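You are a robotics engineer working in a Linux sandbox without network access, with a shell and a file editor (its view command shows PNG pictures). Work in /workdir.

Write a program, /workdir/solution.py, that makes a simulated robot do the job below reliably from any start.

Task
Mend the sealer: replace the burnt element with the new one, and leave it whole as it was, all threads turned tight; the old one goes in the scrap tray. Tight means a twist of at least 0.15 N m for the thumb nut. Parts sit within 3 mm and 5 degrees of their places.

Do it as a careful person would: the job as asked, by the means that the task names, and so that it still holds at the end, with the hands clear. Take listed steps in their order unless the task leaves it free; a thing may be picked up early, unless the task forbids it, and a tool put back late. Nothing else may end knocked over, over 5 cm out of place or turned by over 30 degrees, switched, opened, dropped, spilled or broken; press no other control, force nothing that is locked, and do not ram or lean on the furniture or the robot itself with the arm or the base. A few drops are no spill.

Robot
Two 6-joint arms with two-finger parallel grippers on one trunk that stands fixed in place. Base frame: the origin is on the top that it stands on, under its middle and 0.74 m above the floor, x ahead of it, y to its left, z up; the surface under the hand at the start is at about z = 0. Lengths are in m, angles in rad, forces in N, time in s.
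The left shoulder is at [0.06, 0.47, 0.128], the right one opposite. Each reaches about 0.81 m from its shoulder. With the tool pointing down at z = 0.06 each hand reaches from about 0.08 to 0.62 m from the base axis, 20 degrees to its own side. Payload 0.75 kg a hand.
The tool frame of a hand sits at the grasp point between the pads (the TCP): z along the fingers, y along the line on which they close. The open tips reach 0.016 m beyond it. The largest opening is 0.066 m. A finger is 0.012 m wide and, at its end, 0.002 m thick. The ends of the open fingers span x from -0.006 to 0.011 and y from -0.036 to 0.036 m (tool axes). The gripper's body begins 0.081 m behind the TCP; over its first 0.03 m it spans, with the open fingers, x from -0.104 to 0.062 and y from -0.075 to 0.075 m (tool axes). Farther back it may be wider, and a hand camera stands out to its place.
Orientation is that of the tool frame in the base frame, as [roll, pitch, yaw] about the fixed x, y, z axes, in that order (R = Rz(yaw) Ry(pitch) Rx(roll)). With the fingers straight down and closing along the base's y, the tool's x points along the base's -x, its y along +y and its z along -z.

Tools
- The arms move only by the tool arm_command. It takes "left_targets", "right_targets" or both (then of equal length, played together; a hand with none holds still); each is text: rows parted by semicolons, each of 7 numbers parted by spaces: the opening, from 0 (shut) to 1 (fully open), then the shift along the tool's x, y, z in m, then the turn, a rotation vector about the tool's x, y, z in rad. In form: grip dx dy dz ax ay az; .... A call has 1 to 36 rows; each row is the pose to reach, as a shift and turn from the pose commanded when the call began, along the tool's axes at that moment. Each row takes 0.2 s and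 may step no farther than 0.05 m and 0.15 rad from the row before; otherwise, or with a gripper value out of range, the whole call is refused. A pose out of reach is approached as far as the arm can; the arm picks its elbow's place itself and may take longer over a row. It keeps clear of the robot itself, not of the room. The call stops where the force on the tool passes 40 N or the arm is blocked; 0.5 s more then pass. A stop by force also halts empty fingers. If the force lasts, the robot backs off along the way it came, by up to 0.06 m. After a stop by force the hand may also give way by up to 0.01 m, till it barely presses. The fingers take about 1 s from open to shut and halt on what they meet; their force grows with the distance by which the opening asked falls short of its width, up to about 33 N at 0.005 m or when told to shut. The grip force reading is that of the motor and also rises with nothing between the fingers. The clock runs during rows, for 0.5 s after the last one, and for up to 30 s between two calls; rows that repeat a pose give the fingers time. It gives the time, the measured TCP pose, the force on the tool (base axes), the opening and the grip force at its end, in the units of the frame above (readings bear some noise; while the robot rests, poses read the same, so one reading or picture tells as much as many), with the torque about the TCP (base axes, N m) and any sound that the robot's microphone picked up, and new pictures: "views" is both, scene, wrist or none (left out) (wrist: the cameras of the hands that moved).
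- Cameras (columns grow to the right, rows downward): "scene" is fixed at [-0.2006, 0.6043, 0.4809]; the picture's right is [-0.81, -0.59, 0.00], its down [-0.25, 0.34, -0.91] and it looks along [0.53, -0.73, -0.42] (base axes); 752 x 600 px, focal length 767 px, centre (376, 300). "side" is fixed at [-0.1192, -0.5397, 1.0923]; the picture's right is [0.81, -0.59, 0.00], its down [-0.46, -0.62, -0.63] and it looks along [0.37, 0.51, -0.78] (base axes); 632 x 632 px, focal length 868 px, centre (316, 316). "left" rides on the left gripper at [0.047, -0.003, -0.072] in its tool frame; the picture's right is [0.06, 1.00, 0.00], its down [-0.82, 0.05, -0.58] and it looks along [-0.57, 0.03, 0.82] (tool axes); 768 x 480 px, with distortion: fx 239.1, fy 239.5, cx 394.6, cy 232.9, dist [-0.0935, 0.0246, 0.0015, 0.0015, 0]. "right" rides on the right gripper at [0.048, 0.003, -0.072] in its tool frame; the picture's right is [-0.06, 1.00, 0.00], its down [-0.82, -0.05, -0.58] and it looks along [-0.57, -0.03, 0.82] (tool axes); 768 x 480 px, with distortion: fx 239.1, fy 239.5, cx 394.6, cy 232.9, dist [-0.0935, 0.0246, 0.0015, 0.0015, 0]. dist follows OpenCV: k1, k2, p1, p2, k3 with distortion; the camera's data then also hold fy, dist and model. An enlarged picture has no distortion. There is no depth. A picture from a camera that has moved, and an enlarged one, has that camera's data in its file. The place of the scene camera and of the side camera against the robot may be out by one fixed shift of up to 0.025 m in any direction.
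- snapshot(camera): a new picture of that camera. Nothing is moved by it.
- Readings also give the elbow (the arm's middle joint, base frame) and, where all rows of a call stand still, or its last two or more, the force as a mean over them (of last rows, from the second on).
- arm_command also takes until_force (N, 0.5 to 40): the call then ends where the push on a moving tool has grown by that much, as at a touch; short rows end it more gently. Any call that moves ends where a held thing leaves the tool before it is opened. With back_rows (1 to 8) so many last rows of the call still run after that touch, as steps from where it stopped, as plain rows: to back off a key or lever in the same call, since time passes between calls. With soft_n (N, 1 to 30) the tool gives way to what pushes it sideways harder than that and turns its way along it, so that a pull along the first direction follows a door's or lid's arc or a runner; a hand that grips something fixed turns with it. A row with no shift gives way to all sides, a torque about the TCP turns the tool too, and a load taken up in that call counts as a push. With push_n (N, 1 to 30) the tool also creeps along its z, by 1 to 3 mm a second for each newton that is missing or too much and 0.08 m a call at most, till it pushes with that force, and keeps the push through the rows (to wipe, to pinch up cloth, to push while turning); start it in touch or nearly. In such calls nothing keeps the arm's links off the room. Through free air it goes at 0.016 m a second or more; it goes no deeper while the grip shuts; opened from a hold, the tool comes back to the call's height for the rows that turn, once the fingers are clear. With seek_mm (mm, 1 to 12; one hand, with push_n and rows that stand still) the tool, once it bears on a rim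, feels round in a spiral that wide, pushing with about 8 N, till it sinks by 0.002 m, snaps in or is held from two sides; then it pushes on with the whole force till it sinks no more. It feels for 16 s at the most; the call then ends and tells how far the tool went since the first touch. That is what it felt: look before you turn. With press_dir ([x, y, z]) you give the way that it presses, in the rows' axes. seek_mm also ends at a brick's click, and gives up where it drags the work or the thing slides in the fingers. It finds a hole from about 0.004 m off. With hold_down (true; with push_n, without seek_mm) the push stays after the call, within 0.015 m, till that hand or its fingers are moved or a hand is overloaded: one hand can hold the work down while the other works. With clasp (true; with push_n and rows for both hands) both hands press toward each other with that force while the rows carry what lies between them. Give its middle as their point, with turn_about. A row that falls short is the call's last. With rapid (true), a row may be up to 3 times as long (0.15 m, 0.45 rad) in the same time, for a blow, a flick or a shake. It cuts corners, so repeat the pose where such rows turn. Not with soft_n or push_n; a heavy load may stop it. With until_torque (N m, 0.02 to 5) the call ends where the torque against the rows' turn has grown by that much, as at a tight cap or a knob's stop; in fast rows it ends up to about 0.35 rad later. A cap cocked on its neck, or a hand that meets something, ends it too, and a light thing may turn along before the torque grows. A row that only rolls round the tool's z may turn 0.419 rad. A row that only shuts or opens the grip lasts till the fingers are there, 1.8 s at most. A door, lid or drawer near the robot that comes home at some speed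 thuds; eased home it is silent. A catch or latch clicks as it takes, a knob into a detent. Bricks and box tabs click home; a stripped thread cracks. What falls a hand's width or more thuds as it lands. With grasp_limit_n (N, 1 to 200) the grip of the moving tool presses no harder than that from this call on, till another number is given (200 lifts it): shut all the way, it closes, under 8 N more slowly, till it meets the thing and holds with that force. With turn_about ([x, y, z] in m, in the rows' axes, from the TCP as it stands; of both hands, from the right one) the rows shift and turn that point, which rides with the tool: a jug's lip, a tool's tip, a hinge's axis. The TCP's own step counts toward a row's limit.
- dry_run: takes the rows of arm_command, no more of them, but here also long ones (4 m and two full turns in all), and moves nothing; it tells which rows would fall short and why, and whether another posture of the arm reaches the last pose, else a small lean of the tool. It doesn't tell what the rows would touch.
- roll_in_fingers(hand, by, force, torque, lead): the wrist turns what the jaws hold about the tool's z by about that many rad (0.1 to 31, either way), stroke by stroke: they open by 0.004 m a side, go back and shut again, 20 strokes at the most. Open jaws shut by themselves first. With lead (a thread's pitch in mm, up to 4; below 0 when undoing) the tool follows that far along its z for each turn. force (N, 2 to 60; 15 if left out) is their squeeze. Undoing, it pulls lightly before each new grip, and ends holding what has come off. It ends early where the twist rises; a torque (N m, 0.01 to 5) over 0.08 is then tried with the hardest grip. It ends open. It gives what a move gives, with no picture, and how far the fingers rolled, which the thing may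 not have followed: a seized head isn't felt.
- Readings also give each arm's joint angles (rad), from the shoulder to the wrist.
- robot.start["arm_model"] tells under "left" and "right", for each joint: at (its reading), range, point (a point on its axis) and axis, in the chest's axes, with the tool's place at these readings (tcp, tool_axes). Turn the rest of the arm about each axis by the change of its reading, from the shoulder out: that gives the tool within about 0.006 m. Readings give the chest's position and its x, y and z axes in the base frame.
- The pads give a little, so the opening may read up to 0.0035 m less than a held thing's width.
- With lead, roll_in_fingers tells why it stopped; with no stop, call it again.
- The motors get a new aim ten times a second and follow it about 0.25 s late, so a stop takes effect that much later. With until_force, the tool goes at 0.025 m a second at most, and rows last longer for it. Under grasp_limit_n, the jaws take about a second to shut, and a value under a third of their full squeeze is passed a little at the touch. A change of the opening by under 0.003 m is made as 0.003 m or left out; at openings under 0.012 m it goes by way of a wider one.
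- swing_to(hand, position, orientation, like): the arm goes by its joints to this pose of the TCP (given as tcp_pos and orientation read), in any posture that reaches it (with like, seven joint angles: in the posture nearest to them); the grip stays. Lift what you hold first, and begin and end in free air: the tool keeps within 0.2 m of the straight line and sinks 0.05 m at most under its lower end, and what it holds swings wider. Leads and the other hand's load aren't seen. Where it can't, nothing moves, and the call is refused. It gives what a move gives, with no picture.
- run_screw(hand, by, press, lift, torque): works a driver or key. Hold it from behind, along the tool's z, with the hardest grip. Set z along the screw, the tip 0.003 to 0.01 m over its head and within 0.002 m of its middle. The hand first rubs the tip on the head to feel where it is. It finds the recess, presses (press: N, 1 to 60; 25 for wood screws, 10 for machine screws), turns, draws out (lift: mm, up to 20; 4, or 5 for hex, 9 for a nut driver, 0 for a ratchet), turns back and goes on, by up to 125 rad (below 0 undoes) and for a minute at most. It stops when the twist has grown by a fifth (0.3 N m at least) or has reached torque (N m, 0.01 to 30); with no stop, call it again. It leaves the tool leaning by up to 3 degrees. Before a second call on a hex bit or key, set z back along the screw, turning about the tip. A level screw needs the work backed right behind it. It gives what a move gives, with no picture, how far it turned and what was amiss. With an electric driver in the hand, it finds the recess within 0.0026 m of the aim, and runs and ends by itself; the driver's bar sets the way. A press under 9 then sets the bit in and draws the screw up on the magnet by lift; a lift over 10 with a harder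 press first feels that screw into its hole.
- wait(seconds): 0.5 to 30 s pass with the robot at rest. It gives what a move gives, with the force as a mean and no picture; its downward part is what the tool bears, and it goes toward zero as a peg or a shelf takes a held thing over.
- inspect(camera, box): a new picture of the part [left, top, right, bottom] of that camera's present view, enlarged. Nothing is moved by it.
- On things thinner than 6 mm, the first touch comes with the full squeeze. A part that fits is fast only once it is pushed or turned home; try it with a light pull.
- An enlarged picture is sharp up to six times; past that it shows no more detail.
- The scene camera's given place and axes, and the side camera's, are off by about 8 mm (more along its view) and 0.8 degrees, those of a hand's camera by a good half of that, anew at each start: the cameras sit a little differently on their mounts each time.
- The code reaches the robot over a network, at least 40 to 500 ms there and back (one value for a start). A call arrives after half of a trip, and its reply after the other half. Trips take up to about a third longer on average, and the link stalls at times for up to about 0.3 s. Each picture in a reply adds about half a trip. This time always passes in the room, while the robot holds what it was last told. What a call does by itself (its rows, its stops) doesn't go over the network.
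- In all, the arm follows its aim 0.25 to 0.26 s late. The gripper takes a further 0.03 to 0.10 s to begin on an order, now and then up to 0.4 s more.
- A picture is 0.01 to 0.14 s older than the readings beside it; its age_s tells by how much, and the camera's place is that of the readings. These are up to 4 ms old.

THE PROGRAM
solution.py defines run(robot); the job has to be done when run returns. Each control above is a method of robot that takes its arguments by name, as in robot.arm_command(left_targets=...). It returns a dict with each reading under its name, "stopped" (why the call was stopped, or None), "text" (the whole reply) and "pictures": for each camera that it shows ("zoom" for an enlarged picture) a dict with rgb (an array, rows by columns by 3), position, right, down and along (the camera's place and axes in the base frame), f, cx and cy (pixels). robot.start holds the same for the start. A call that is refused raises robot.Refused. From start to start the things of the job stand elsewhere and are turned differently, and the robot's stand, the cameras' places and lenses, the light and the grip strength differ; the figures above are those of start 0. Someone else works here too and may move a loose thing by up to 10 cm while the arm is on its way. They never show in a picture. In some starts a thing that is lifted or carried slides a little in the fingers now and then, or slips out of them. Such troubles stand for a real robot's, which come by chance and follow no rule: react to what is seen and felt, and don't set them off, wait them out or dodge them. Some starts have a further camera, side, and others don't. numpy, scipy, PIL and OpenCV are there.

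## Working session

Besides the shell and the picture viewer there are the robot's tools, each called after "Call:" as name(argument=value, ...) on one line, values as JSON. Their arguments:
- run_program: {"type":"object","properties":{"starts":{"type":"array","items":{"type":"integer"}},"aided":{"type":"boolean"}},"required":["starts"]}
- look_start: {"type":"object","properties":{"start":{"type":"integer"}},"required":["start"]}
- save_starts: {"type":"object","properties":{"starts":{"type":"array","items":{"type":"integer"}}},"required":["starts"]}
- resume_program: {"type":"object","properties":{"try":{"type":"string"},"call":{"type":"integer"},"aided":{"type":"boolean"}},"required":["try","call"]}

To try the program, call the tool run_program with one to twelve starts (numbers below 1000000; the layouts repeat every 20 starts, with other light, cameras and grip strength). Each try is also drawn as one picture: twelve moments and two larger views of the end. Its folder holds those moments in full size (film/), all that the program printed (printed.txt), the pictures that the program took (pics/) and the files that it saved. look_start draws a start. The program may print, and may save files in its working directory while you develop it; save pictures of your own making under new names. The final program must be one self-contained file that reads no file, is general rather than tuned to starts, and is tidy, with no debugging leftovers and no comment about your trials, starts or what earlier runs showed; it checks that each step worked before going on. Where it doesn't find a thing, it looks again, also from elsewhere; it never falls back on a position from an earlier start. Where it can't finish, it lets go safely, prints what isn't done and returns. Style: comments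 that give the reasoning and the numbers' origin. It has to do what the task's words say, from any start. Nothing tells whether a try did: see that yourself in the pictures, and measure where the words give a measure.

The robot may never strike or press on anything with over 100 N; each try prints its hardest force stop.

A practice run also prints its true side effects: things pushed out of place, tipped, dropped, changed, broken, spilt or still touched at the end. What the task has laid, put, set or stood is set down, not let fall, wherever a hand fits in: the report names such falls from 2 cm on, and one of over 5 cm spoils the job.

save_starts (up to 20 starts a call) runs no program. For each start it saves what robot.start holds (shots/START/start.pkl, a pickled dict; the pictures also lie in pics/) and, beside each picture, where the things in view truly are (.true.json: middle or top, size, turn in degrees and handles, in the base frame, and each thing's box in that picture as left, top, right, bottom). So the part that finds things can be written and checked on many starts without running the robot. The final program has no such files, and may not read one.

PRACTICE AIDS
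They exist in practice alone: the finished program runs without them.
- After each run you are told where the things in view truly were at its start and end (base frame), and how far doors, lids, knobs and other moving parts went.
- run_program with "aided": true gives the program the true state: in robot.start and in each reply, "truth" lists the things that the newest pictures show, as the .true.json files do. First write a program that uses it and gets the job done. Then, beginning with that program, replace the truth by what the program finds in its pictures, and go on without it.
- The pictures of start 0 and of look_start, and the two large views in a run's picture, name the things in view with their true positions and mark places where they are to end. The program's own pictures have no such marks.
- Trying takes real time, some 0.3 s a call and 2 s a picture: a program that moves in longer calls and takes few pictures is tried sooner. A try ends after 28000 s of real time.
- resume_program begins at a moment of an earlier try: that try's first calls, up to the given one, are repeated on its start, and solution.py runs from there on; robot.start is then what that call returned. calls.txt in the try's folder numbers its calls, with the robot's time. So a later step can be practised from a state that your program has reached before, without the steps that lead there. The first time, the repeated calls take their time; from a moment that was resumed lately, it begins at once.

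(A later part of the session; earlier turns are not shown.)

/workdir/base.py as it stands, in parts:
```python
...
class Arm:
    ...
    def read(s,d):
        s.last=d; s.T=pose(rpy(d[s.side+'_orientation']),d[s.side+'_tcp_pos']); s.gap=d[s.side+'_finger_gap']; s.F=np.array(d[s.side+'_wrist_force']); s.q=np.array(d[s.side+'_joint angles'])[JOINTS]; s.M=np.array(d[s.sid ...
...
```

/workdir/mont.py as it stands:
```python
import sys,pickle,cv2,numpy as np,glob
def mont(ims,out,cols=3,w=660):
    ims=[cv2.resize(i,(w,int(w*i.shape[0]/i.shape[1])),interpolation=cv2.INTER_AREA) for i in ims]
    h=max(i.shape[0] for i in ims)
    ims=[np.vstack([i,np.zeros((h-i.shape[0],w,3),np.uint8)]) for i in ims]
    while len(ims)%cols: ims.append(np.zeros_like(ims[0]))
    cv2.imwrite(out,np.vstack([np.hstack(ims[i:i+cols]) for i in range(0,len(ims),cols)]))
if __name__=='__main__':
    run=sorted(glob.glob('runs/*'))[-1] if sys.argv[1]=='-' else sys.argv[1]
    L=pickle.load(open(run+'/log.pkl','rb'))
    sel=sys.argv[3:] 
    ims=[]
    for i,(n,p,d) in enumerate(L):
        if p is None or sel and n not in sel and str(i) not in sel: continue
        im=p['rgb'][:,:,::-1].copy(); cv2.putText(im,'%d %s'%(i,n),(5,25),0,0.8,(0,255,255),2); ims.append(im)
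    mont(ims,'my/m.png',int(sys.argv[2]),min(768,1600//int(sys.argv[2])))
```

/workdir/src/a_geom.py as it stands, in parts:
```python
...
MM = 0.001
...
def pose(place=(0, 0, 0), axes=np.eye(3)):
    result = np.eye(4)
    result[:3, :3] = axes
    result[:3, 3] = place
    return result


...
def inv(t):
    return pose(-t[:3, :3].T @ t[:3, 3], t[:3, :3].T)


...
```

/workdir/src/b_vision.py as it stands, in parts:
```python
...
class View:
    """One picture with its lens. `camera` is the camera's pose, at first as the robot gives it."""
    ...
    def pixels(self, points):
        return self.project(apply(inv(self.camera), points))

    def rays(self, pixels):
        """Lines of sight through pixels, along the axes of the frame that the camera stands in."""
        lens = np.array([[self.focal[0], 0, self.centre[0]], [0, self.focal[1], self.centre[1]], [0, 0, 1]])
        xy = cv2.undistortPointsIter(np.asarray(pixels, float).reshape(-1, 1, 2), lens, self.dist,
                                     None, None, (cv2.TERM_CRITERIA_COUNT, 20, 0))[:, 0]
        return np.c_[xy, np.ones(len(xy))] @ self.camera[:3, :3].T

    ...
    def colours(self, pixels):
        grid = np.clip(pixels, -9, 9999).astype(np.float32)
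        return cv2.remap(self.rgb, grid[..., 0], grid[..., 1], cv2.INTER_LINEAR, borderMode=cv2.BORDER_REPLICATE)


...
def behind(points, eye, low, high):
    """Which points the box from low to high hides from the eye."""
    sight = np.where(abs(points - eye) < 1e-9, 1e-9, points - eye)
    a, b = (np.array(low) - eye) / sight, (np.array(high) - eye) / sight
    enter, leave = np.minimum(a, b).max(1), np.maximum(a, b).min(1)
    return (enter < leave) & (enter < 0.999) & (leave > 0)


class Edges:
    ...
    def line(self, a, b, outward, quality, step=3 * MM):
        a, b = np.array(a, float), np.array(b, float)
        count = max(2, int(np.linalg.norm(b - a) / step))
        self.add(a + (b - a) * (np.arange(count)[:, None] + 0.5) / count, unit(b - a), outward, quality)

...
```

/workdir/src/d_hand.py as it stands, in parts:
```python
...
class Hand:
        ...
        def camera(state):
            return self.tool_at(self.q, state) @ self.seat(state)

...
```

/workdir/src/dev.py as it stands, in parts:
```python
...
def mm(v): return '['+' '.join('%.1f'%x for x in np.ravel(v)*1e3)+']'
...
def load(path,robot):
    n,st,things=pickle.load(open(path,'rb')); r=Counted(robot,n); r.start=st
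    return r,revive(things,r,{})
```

View /workdir/my/m.png

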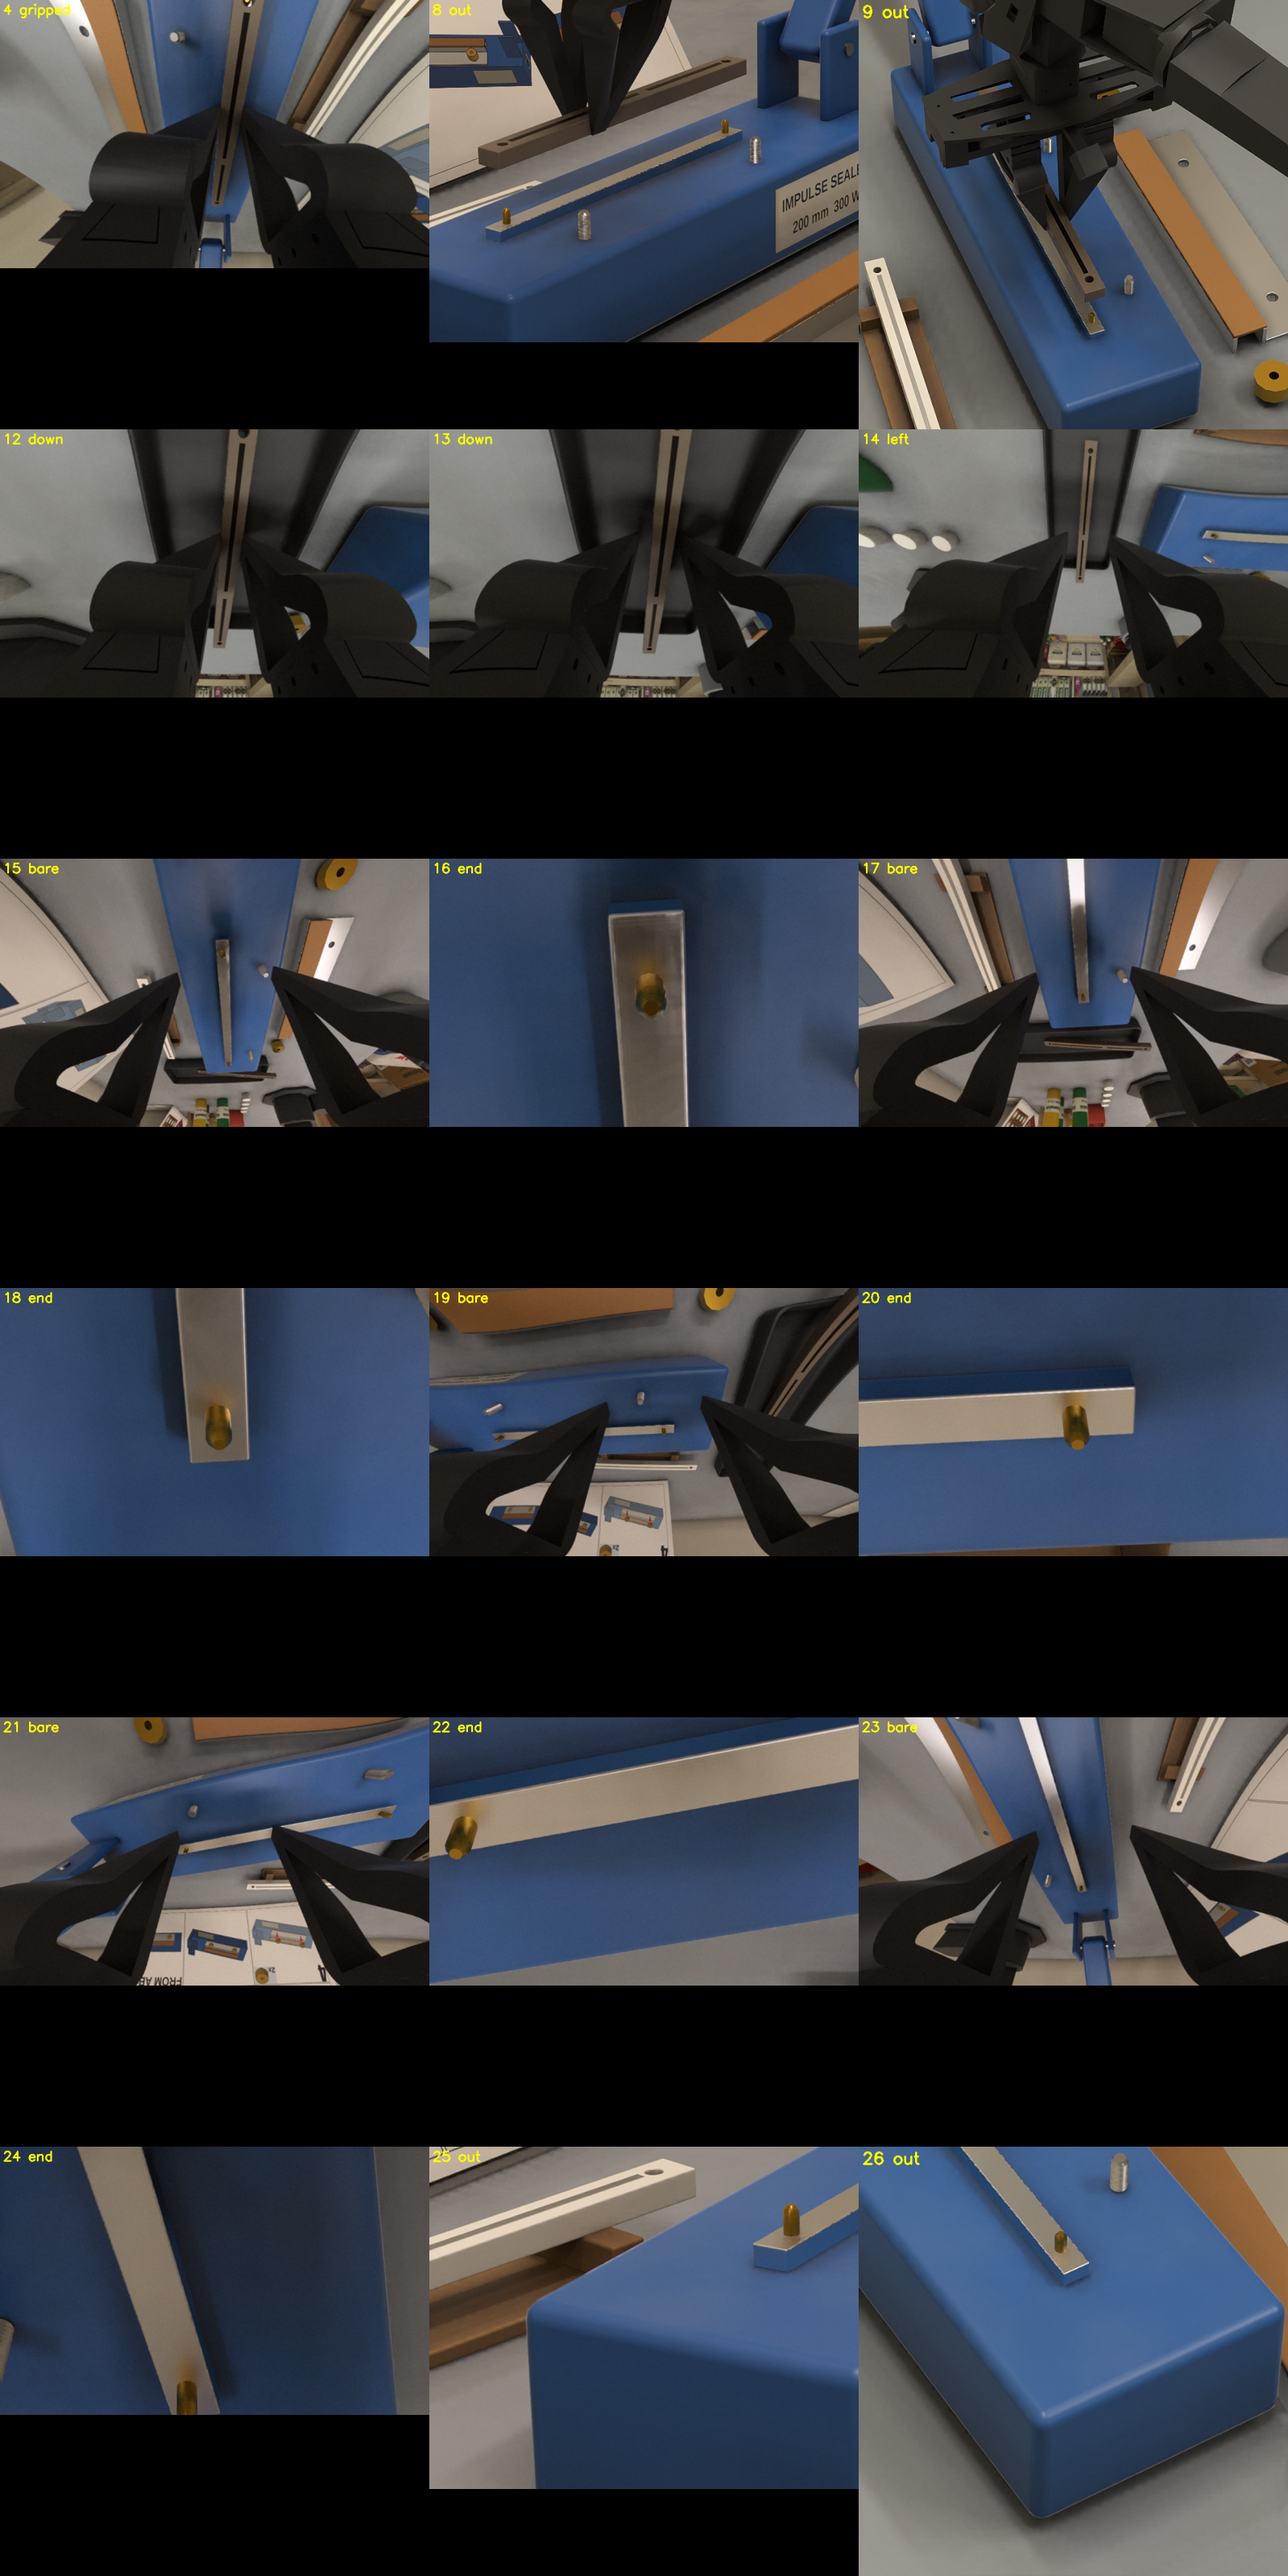

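View /workdir/runs/012_start3/film.png

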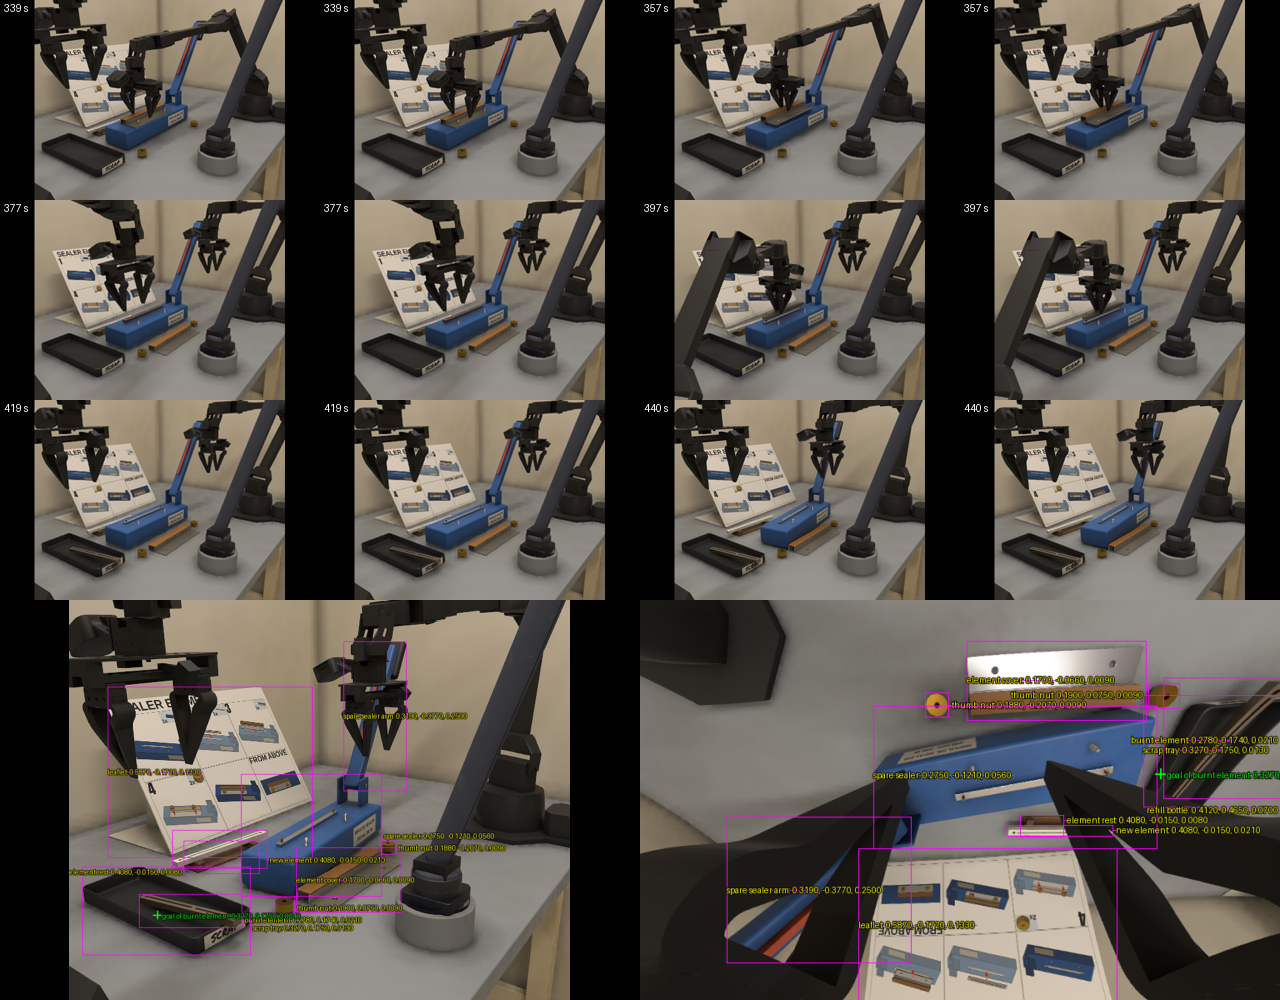

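```bash
cd /workdir; cat > lab.py <<'E'
import pickle,cv2,numpy as np,glob
exec(open('/workdir/src/a_geom.py').read()); exec(open('/workdir/src/dev.py').read())
for f in ('b_vision','c_shapes','d_hand'): exec(open('/workdir/src/%s.py'%f).read())
from mont import mont
def log(run): return pickle.load(open(glob.glob('/workdir/runs/%03d_*/log.pkl'%run)[0],'rb'))
def viewof(e):
    v=View(e[1]); v.camera=e[2]['camera']; v.close=True; return v
def ortho(v,c,z,half=(12,12),res=20):
    xs=np.arange(-half[0]*res,half[0]*res)/res*MM; ys=np.arange(-half[1]*res,half[1]*res)/res*MM
    g=np.stack(list(np.meshgrid(c[0]+xs,c[1]-ys))+[np.full((len(ys),len(xs)),z)],-1)
    im=np.clip(v.colours(v.pixels(g))*1.5,0,255)[:,:,::-1].astype(np.uint8).copy()
    for k in range(-half[0],half[0]+1): cv2.line(im,((k+half[0])*res,0),((k+half[0])*res,14 if k%5==0 else 7),(0,255,255)); 
    for k in range(-half[1],half[1]+1): cv2.line(im,(0,(k+half[1])*res),(14 if k%5==0 else 7,(k+half[1])*res),(0,255,255))
    cv2.drawMarker(im,(half[0]*res,half[1]*res),(0,255,0),0,10)
    return im
E
python3 - <<'E'
from lab import *
A=log(12); B=log(11); C=log(10)
ims=[ortho(viewof(A[16]),[0,-.088],.064),ortho(viewof(A[18]),[0,.088],.064),ortho(viewof(A[20]),[0,.088],.064),ortho(viewof(A[20]),[0,.088],.073),
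ortho(viewof(B[14]),[0,-.088],.073),ortho(viewof(B[16]),[0,.088],.073),ortho(viewof(B[18]),[0,.088],.073),ortho(viewof(B[20]),[0,-.088],.073),
ortho(viewof(C[38]),[-.034,-.07],.0605),ortho(viewof(C[38]),[-.034,-.07],.073),ortho(viewof(C[36]),[-.034,-.07],.073),ortho(viewof(C[40]),[-.034,-.07],.073)]
mont(ims,'my/m.png',4,400)
E
```

```text
(no output)
```

View /workdir/my/m.png

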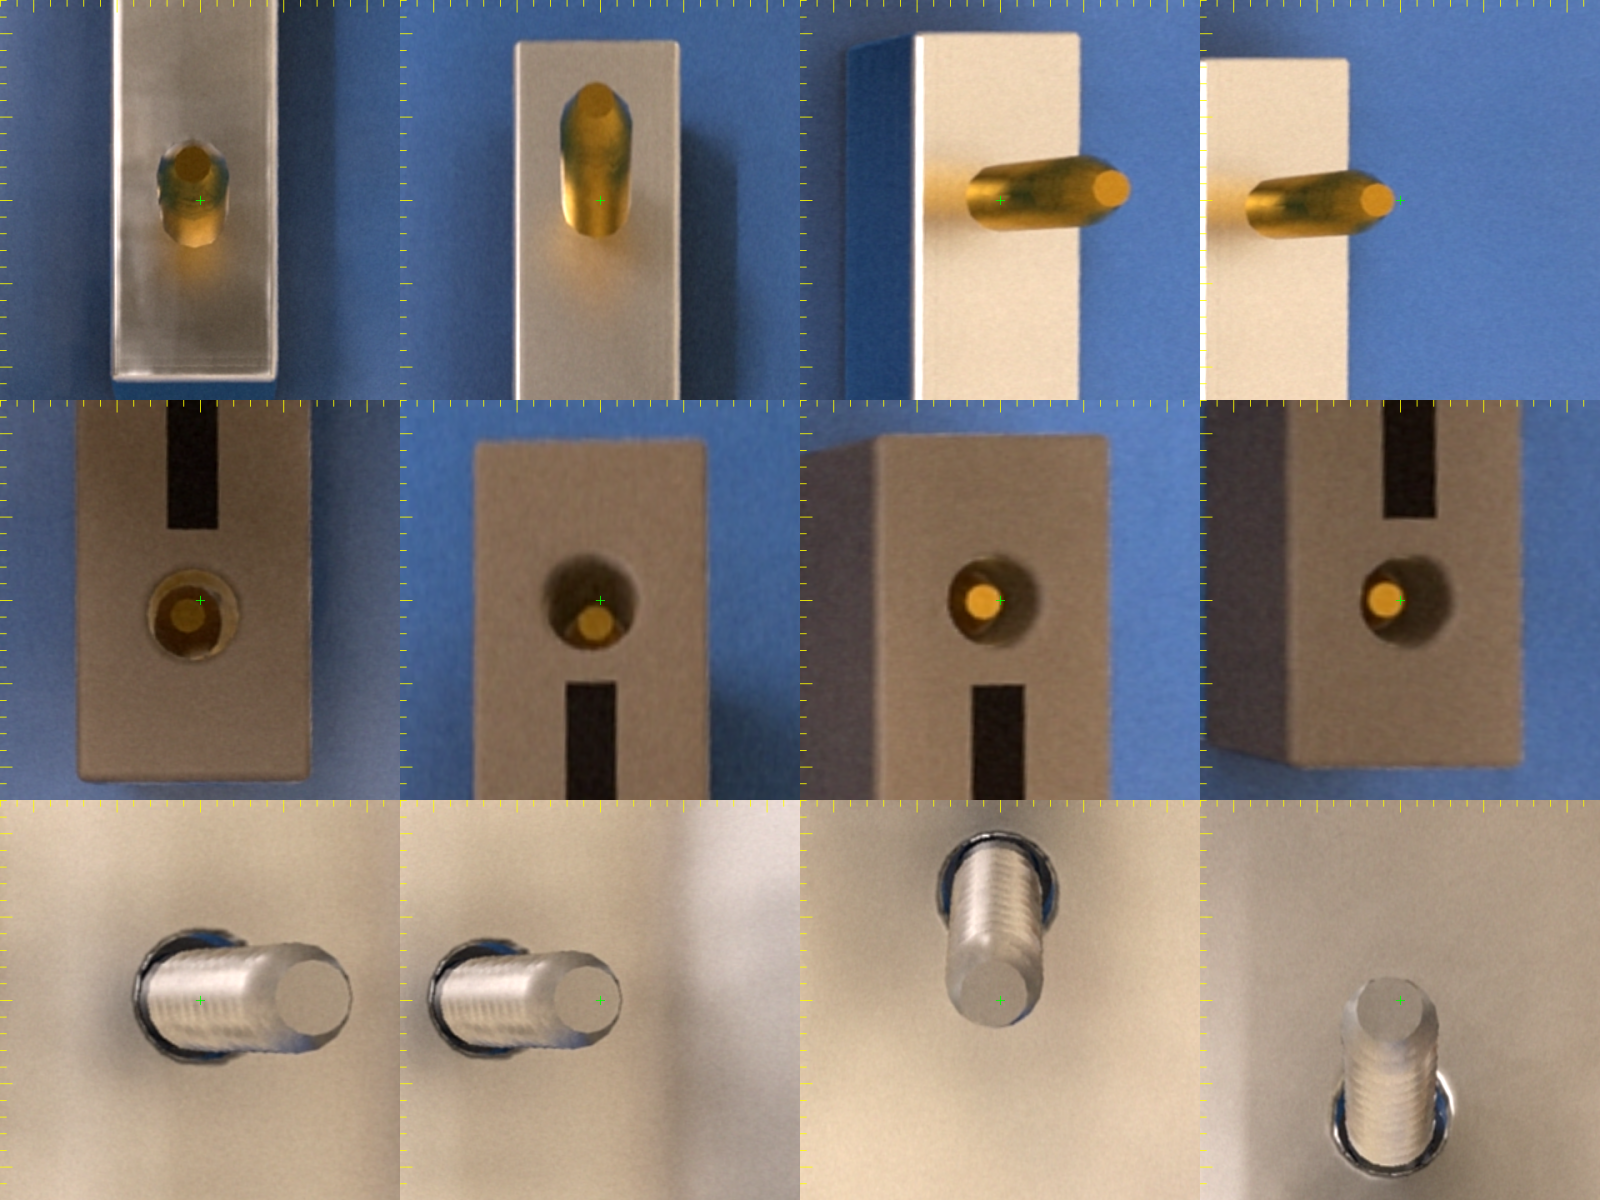

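```bash
cd /workdir; python3 - <<'E'
from lab import *
import json
ims=[]
for s in range(20):
    d=pickle.load(open('shots/%d/start.pkl'%s,'rb'))
    ims.append(d['pictures']['right']['rgb'][:,:,::-1].copy())
    T={}
    for f in glob.glob('shots/%d/pics/*.true.json'%s):
        j=json.load(open(f)); j=j if isinstance(j,list) else j.get('things',j)
        for t in j: T[t['name']]=t
    e=np.array(T['new element']['centre']); c=np.array(T['element cover']['centre'])+[.019,0,0]
    print(s,'S',mm(c[:2]),'new',mm(e[:2]-c[:2]),T['new element']['yaw'],'dR %.0f dL %.0f'%(1e3*np.hypot(e[0]-.06,e[1]+.47),1e3*np.hypot(e[0]-.06,e[1]-.47)),'leaf',mm(np.array(T['leaflet']['centre'][:2])-c[:2]),T['leaflet']['yaw'],mm(T['leaflet']['size']),'R',mm(d['right_tcp_pos']),'L',mm(d['left_tcp_pos']))
mont(ims,'my/m.png',5,320)
E
```

```text
0 S [297.0 -15.0] new [135.0 40.0] -100.0 dR 619 dL 580 leaf [294.0 -37.0] -91.0 [420.0 193.0 265.0] R [326.5 -132.0 237.1] L [355.5 221.6 237.8]
1 S [297.0 -65.0] new [139.0 -124.0] -59.0 dR 469 dL 759 leaf [324.0 7.0] -86.0 [420.0 193.0 265.0] R [306.7 -178.2 238.6] L [284.7 56.9 284.1]
2 S [297.0 -65.0] new [113.0 -35.0] -89.0 dR 509 dL 669 leaf [270.0 -65.0] -88.0 [420.0 193.0 265.0] R [309.9 -172.5 237.6] L [343.9 86.2 236.0]
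3 S [297.0 -65.0] new [111.0 50.0] -95.0 dR 573 dL 597 leaf [290.0 -107.0] -89.0 [420.0 193.0 265.0] R [295.2 -196.1 292.0] L [275.0 92.4 278.1]
4 S [297.0 -65.0] new [121.0 -42.0] -97.0 dR 510 dL 679 leaf [276.0 -68.0] -93.0 [420.0 193.0 265.0] R [340.4 -243.8 271.6] L [346.7 75.1 236.3]
5 S [297.0 -65.0] new [169.0 31.0] -93.0 dR 596 dL 647 leaf [320.0 -135.0] -89.0 [420.0 193.0 265.0] R [312.2 -168.6 282.5] L [331.1 126.0 237.1]
6 S [297.0 -65.0] new [115.0 -82.0] -112.0 dR 478 dL 710 leaf [345.0 -119.0] -87.0 [420.0 193.0 265.0] R [306.9 -178.2 297.9] L [339.2 103.7 237.1]
7 S [297.0 -65.0] new [168.0 -37.0] -89.0 dR 547 dL 701 leaf [351.0 67.0] -91.0 [420.0 193.0 265.0] R [301.1 -186.4 270.3] L [340.7 97.6 266.7]
8 S [297.0 -65.0] new [148.0 -62.0] -95.0 dR 516 dL 710 leaf [344.0 -108.0] -92.0 [420.0 193.0 265.0] R [302.0 -185.1 264.6] L [345.6 78.7 236.2]
9 S [247.0 -65.0] new [125.0 -84.0] -84.0 dR 448 dL 693 leaf [284.0 5.0] -94.0 [420.0 193.0 265.0] R [305.4 -178.8 238.6] L [342.2 92.6 236.8]
10 S [297.0 -65.0] new [126.0 41.0] -77.0 dR 575 dL 613 leaf [280.0 56.0] -90.0 [420.0 193.0 265.0] R [300.0 -187.9 290.1] L [278.2 82.3 284.7]
11 S [297.0 -15.0] new [87.0 59.0] -94.0 dR 608 dL 535 leaf [332.0 -57.0] -86.0 [420.0 193.0 265.0] R [329.9 -129.7 237.6] L [319.5 153.9 281.7]
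12 S [297.0 -65.0] new [111.0 -24.0] -95.0 dR 516 dL 658 leaf [276.0 -155.0] -90.0 [420.0 193.0 265.0] R [358.5 -216.2 237.9] L [340.2 99.7 237.2]
13 S [297.0 -65.0] new [129.0 28.0] -71.0 dR 567 dL 625 leaf [326.0 -61.0] -93.0 [420.0 193.0 265.0] R [311.2 -169.9 238.3] L [341.4 94.7 237.1]
14 S [297.0 -15.0] new [90.0 -80.0] -96.0 dR 498 dL 653 leaf [305.0 -13.0] -99.0 [420.0 193.0 265.0] R [319.9 -152.1 237.1] L [334.7 115.9 270.2]
15 S [297.0 -65.0] new [161.0 21.0] -91.0 dR 583 dL 650 leaf [326.0 -158.0] -90.0 [420.0 193.0 265.0] R [310.5 -171.3 238.1] L [336.0 113.0 264.3]
16 S [297.0 -65.0] new [125.0 -92.0] -106.0 dR 479 dL 724 leaf [330.0 38.0] -94.0 [420.0 193.0 265.0] R [305.0 -181.9 238.5] L [340.8 97.6 236.9]
17 S [247.0 -65.0] new [89.0 55.0] -86.0 dR 536 dL 554 leaf [281.0 -72.0] -85.0 [420.0 193.0 265.0] R [354.1 -222.5 238.4] L [328.3 134.8 237.3]
18 S [297.0 -65.0] new [142.0 -98.0] -117.0 dR 488 dL 738 leaf [333.0 36.0] -86.0 [420.0 193.0 265.0] R [293.7 -198.7 313.8] L [335.7 111.7 237.6]
19 S [297.0 -65.0] new [99.0 -71.0] -76.0 dR 474 dL 693 leaf [292.0 -161.0] -89.0 [420.0 193.0 265.0] R [289.2 -205.4 316.5] L [337.5 107.4 236.5]
```

View /workdir/my/m.png

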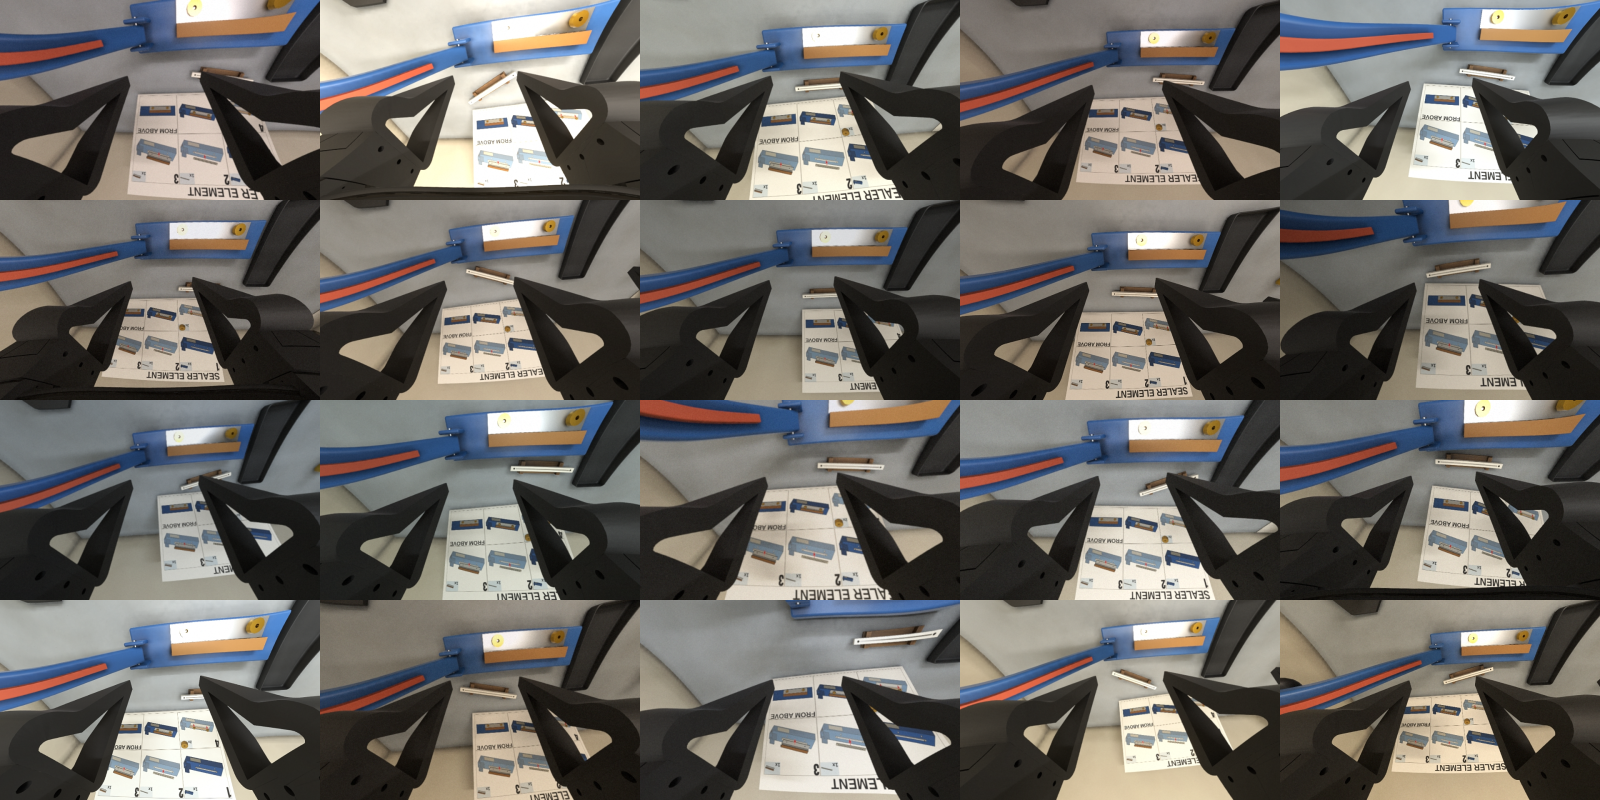

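```bash
cd /workdir; python3 - <<'E'
from lab import *
A=log(12); B=log(11); C=log(10); D=log(8)
print([(i,e[0]) for i,e in enumerate(A)])
ims=[ortho(viewof(D[0]),[-.01,-.0],.077,(70,70),4),ortho(viewof(C[35]),[-.02,-.07],.077,(40,40),7),ortho(viewof(C[36]),[-.02,-.07],.077,(40,40),7),ortho(viewof(C[40]),[-.02,-.07],.077,(40,40),7),
ortho(viewof(B[0]),[-.02,-.03],.077,(40,40),7),ortho(viewof(B[13]),[-.12,-.07],.019,(50,50),6),ortho(viewof(A[17]),[.115,0.0],.025,(60,60),5),ortho(viewof(A[14]),[.03,0.24],.025,(150,150),2)]
mont(ims,'my/m.png',4,400)
E
```

```text
[(0, 'first'), (1, 'above'), (2, 'above'), (3, 'at'), (4, 'gripped'), (5, 'up'), (6, 'up'), (7, 'up'), (8, 'out'), (9, 'out'), (10, 'aside'), (11, 'aside'), (12, 'down'), (13, 'down'), (14, 'left'), (15, 'bare'), (16, 'end'), (17, 'bare'), (18, 'end'), (19, 'bare'), (20, 'end'), (21, 'bare'), (22, 'end'), (23, 'bare'), (24, 'end'), (25, 'out'), (26, 'out')]
```

View /workdir/my/m.png

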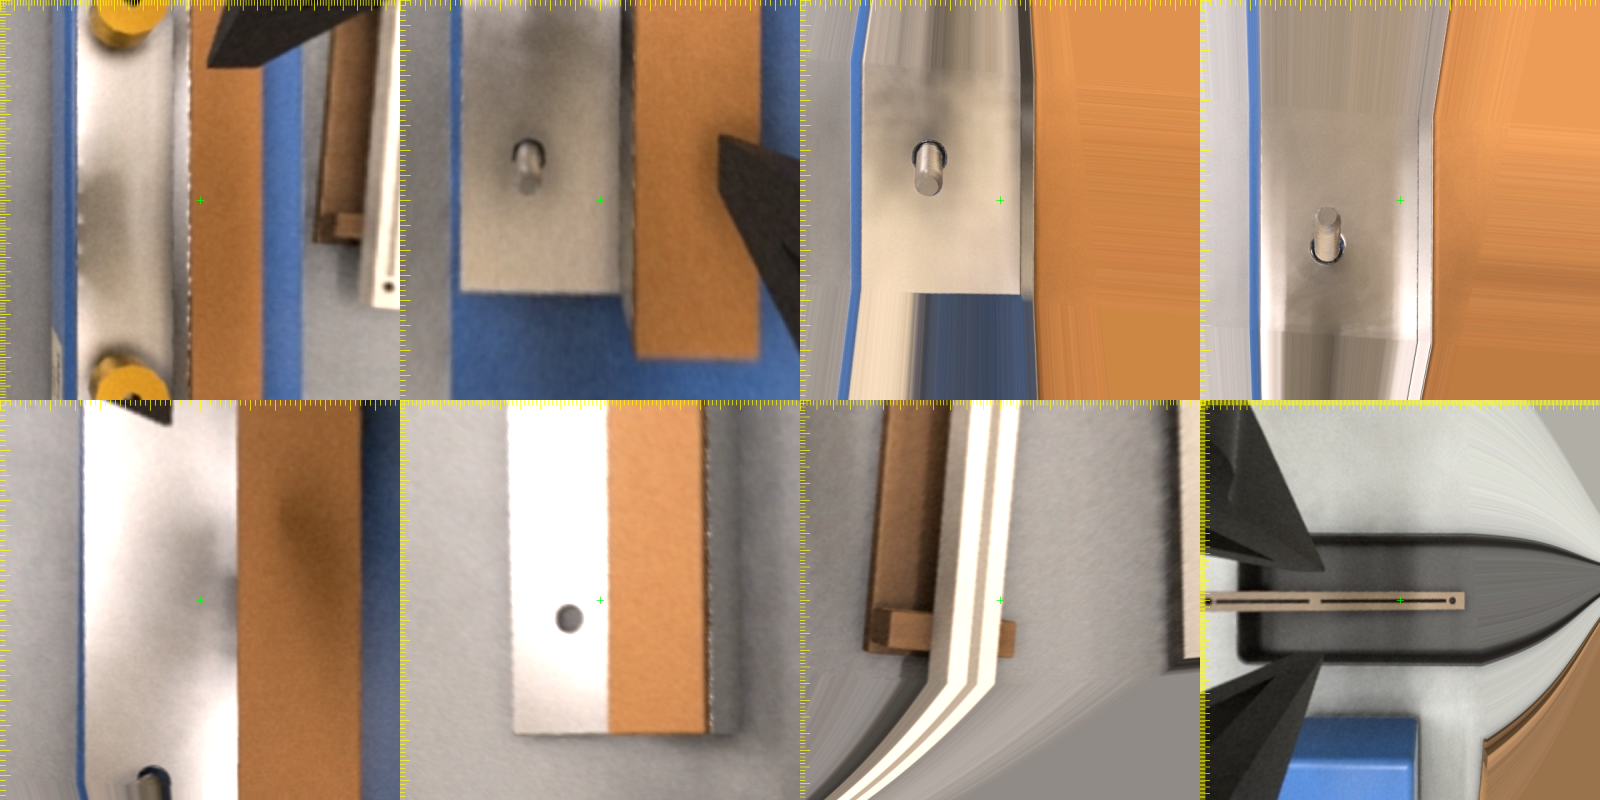

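```bash
cd /workdir; python3 - <<'E'
from lab import *
for s in range(0,20):
    d=pickle.load(open('shots/%d/start.pkl'%s,'rb')); out=[]
    for side in ('right','left'):
        v=View(d['pictures'][side]); T=pose(d[side+'_tcp_pos'],Rotation.from_euler('xyz',d[side+'_orientation']).as_matrix()); v.camera=inv(T)@v.camera
        r=v.rays([[v.centre[0],4],[v.centre[0],v.height-4]]); e=v.camera[:3,3]
        out.append('%dx%d f %.0f cam %s top %.0f bot %.0f behind@8 %.0f'%(v.width,v.height,v.focal[0],mm(e),*np.degrees(np.arctan2(r[:,0],r[:,2])),1e3*(e[0]+r[0,0]/r[0,2]*(.008-e[2]))))
    print(s,' | '.join(out))
E
```

```text
0 768x480 f 239 cam [47.0 3.3 -70.9] top 11 bot -83 behind@8 62 | 768x480 f 239 cam [47.5 -3.0 -72.5] top 11 bot -83 behind@8 63
1 768x480 f 239 cam [46.7 2.9 -71.1] top 11 bot -83 behind@8 62 | 768x480 f 239 cam [47.4 -2.6 -72.5] top 11 bot -83 behind@8 63
2 768x480 f 239 cam [46.5 3.6 -71.2] top 11 bot -83 behind@8 62 | 768x480 f 239 cam [47.3 -2.8 -72.7] top 11 bot -83 behind@8 63
3 768x480 f 239 cam [46.6 2.9 -70.9] top 11 bot -83 behind@8 62 | 768x480 f 239 cam [47.3 -2.7 -72.8] top 11 bot -83 behind@8 63
4 768x480 f 239 cam [47.9 3.2 -71.1] top 11 bot -83 behind@8 63 | 768x480 f 239 cam [47.8 -2.7 -72.2] top 11 bot -83 behind@8 63
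5 768x480 f 239 cam [48.3 3.6 -70.8] top 11 bot -83 behind@8 63 | 768x480 f 239 cam [47.4 -2.6 -72.6] top 11 bot -83 behind@8 63
6 768x480 f 239 cam [46.6 3.5 -71.3] top 11 bot -83 behind@8 62 | 768x480 f 239 cam [47.4 -3.0 -72.8] top 11 bot -83 behind@8 63
7 768x480 f 239 cam [45.9 3.2 -70.9] top 11 bot -83 behind@8 61 | 768x480 f 239 cam [47.3 -2.8 -73.0] top 11 bot -83 behind@8 63
8 768x480 f 239 cam [48.1 3.5 -71.2] top 11 bot -83 behind@8 63 | 768x480 f 239 cam [47.4 -2.6 -72.5] top 11 bot -83 behind@8 63
9 768x480 f 239 cam [46.9 3.2 -71.2] top 11 bot -83 behind@8 62 | 768x480 f 239 cam [47.6 -2.9 -72.5] top 11 bot -83 behind@8 63
10 768x480 f 239 cam [48.3 3.6 -71.2] top 11 bot -83 behind@8 63 | 768x480 f 239 cam [47.4 -2.8 -72.7] top 11 bot -83 behind@8 63
11 768x480 f 239 cam [47.8 1.9 -71.2] top 11 bot -83 behind@8 63 | 768x480 f 239 cam [47.3 -2.8 -72.7] top 11 bot -83 behind@8 63
12 768x480 f 239 cam [47.6 4.4 -71.1] top 11 bot -83 behind@8 63 | 768x480 f 239 cam [47.5 -2.7 -72.9] top 11 bot -83 behind@8 63
13 768x480 f 239 cam [47.0 3.9 -70.8] top 11 bot -83 behind@8 62 | 768x480 f 239 cam [47.4 -2.7 -72.8] top 11 bot -83 behind@8 63
14 768x480 f 239 cam [49.3 2.6 -70.5] top 11 bot -83 behind@8 64 | 768x480 f 239 cam [47.0 -2.9 -71.6] top 11 bot -83 behind@8 62
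15 768x480 f 239 cam [48.1 3.5 -71.2] top 11 bot -83 behind@8 63 | 768x480 f 239 cam [47.6 -2.9 -72.5] top 11 bot -83 behind@8 63
16 768x480 f 239 cam [48.4 3.5 -71.0] top 11 bot -83 behind@8 64 | 768x480 f 239 cam [47.5 -2.6 -72.6] top 11 bot -83 behind@8 63
17 768x480 f 239 cam [47.5 2.1 -70.9] top 11 bot -83 behind@8 63 | 768x480 f 239 cam [47.4 -2.8 -72.6] top 11 bot -83 behind@8 63
18 768x480 f 239 cam [46.6 2.9 -70.9] top 11 bot -83 behind@8 62 | 768x480 f 239 cam [47.0 -3.0 -72.5] top 11 bot -83 behind@8 63
19 768x480 f 239 cam [47.4 1.7 -71.2] top 11 bot -83 behind@8 63 | 768x480 f 239 cam [47.4 -3.0 -72.6] top 11 bot -83 behind@8 63
```

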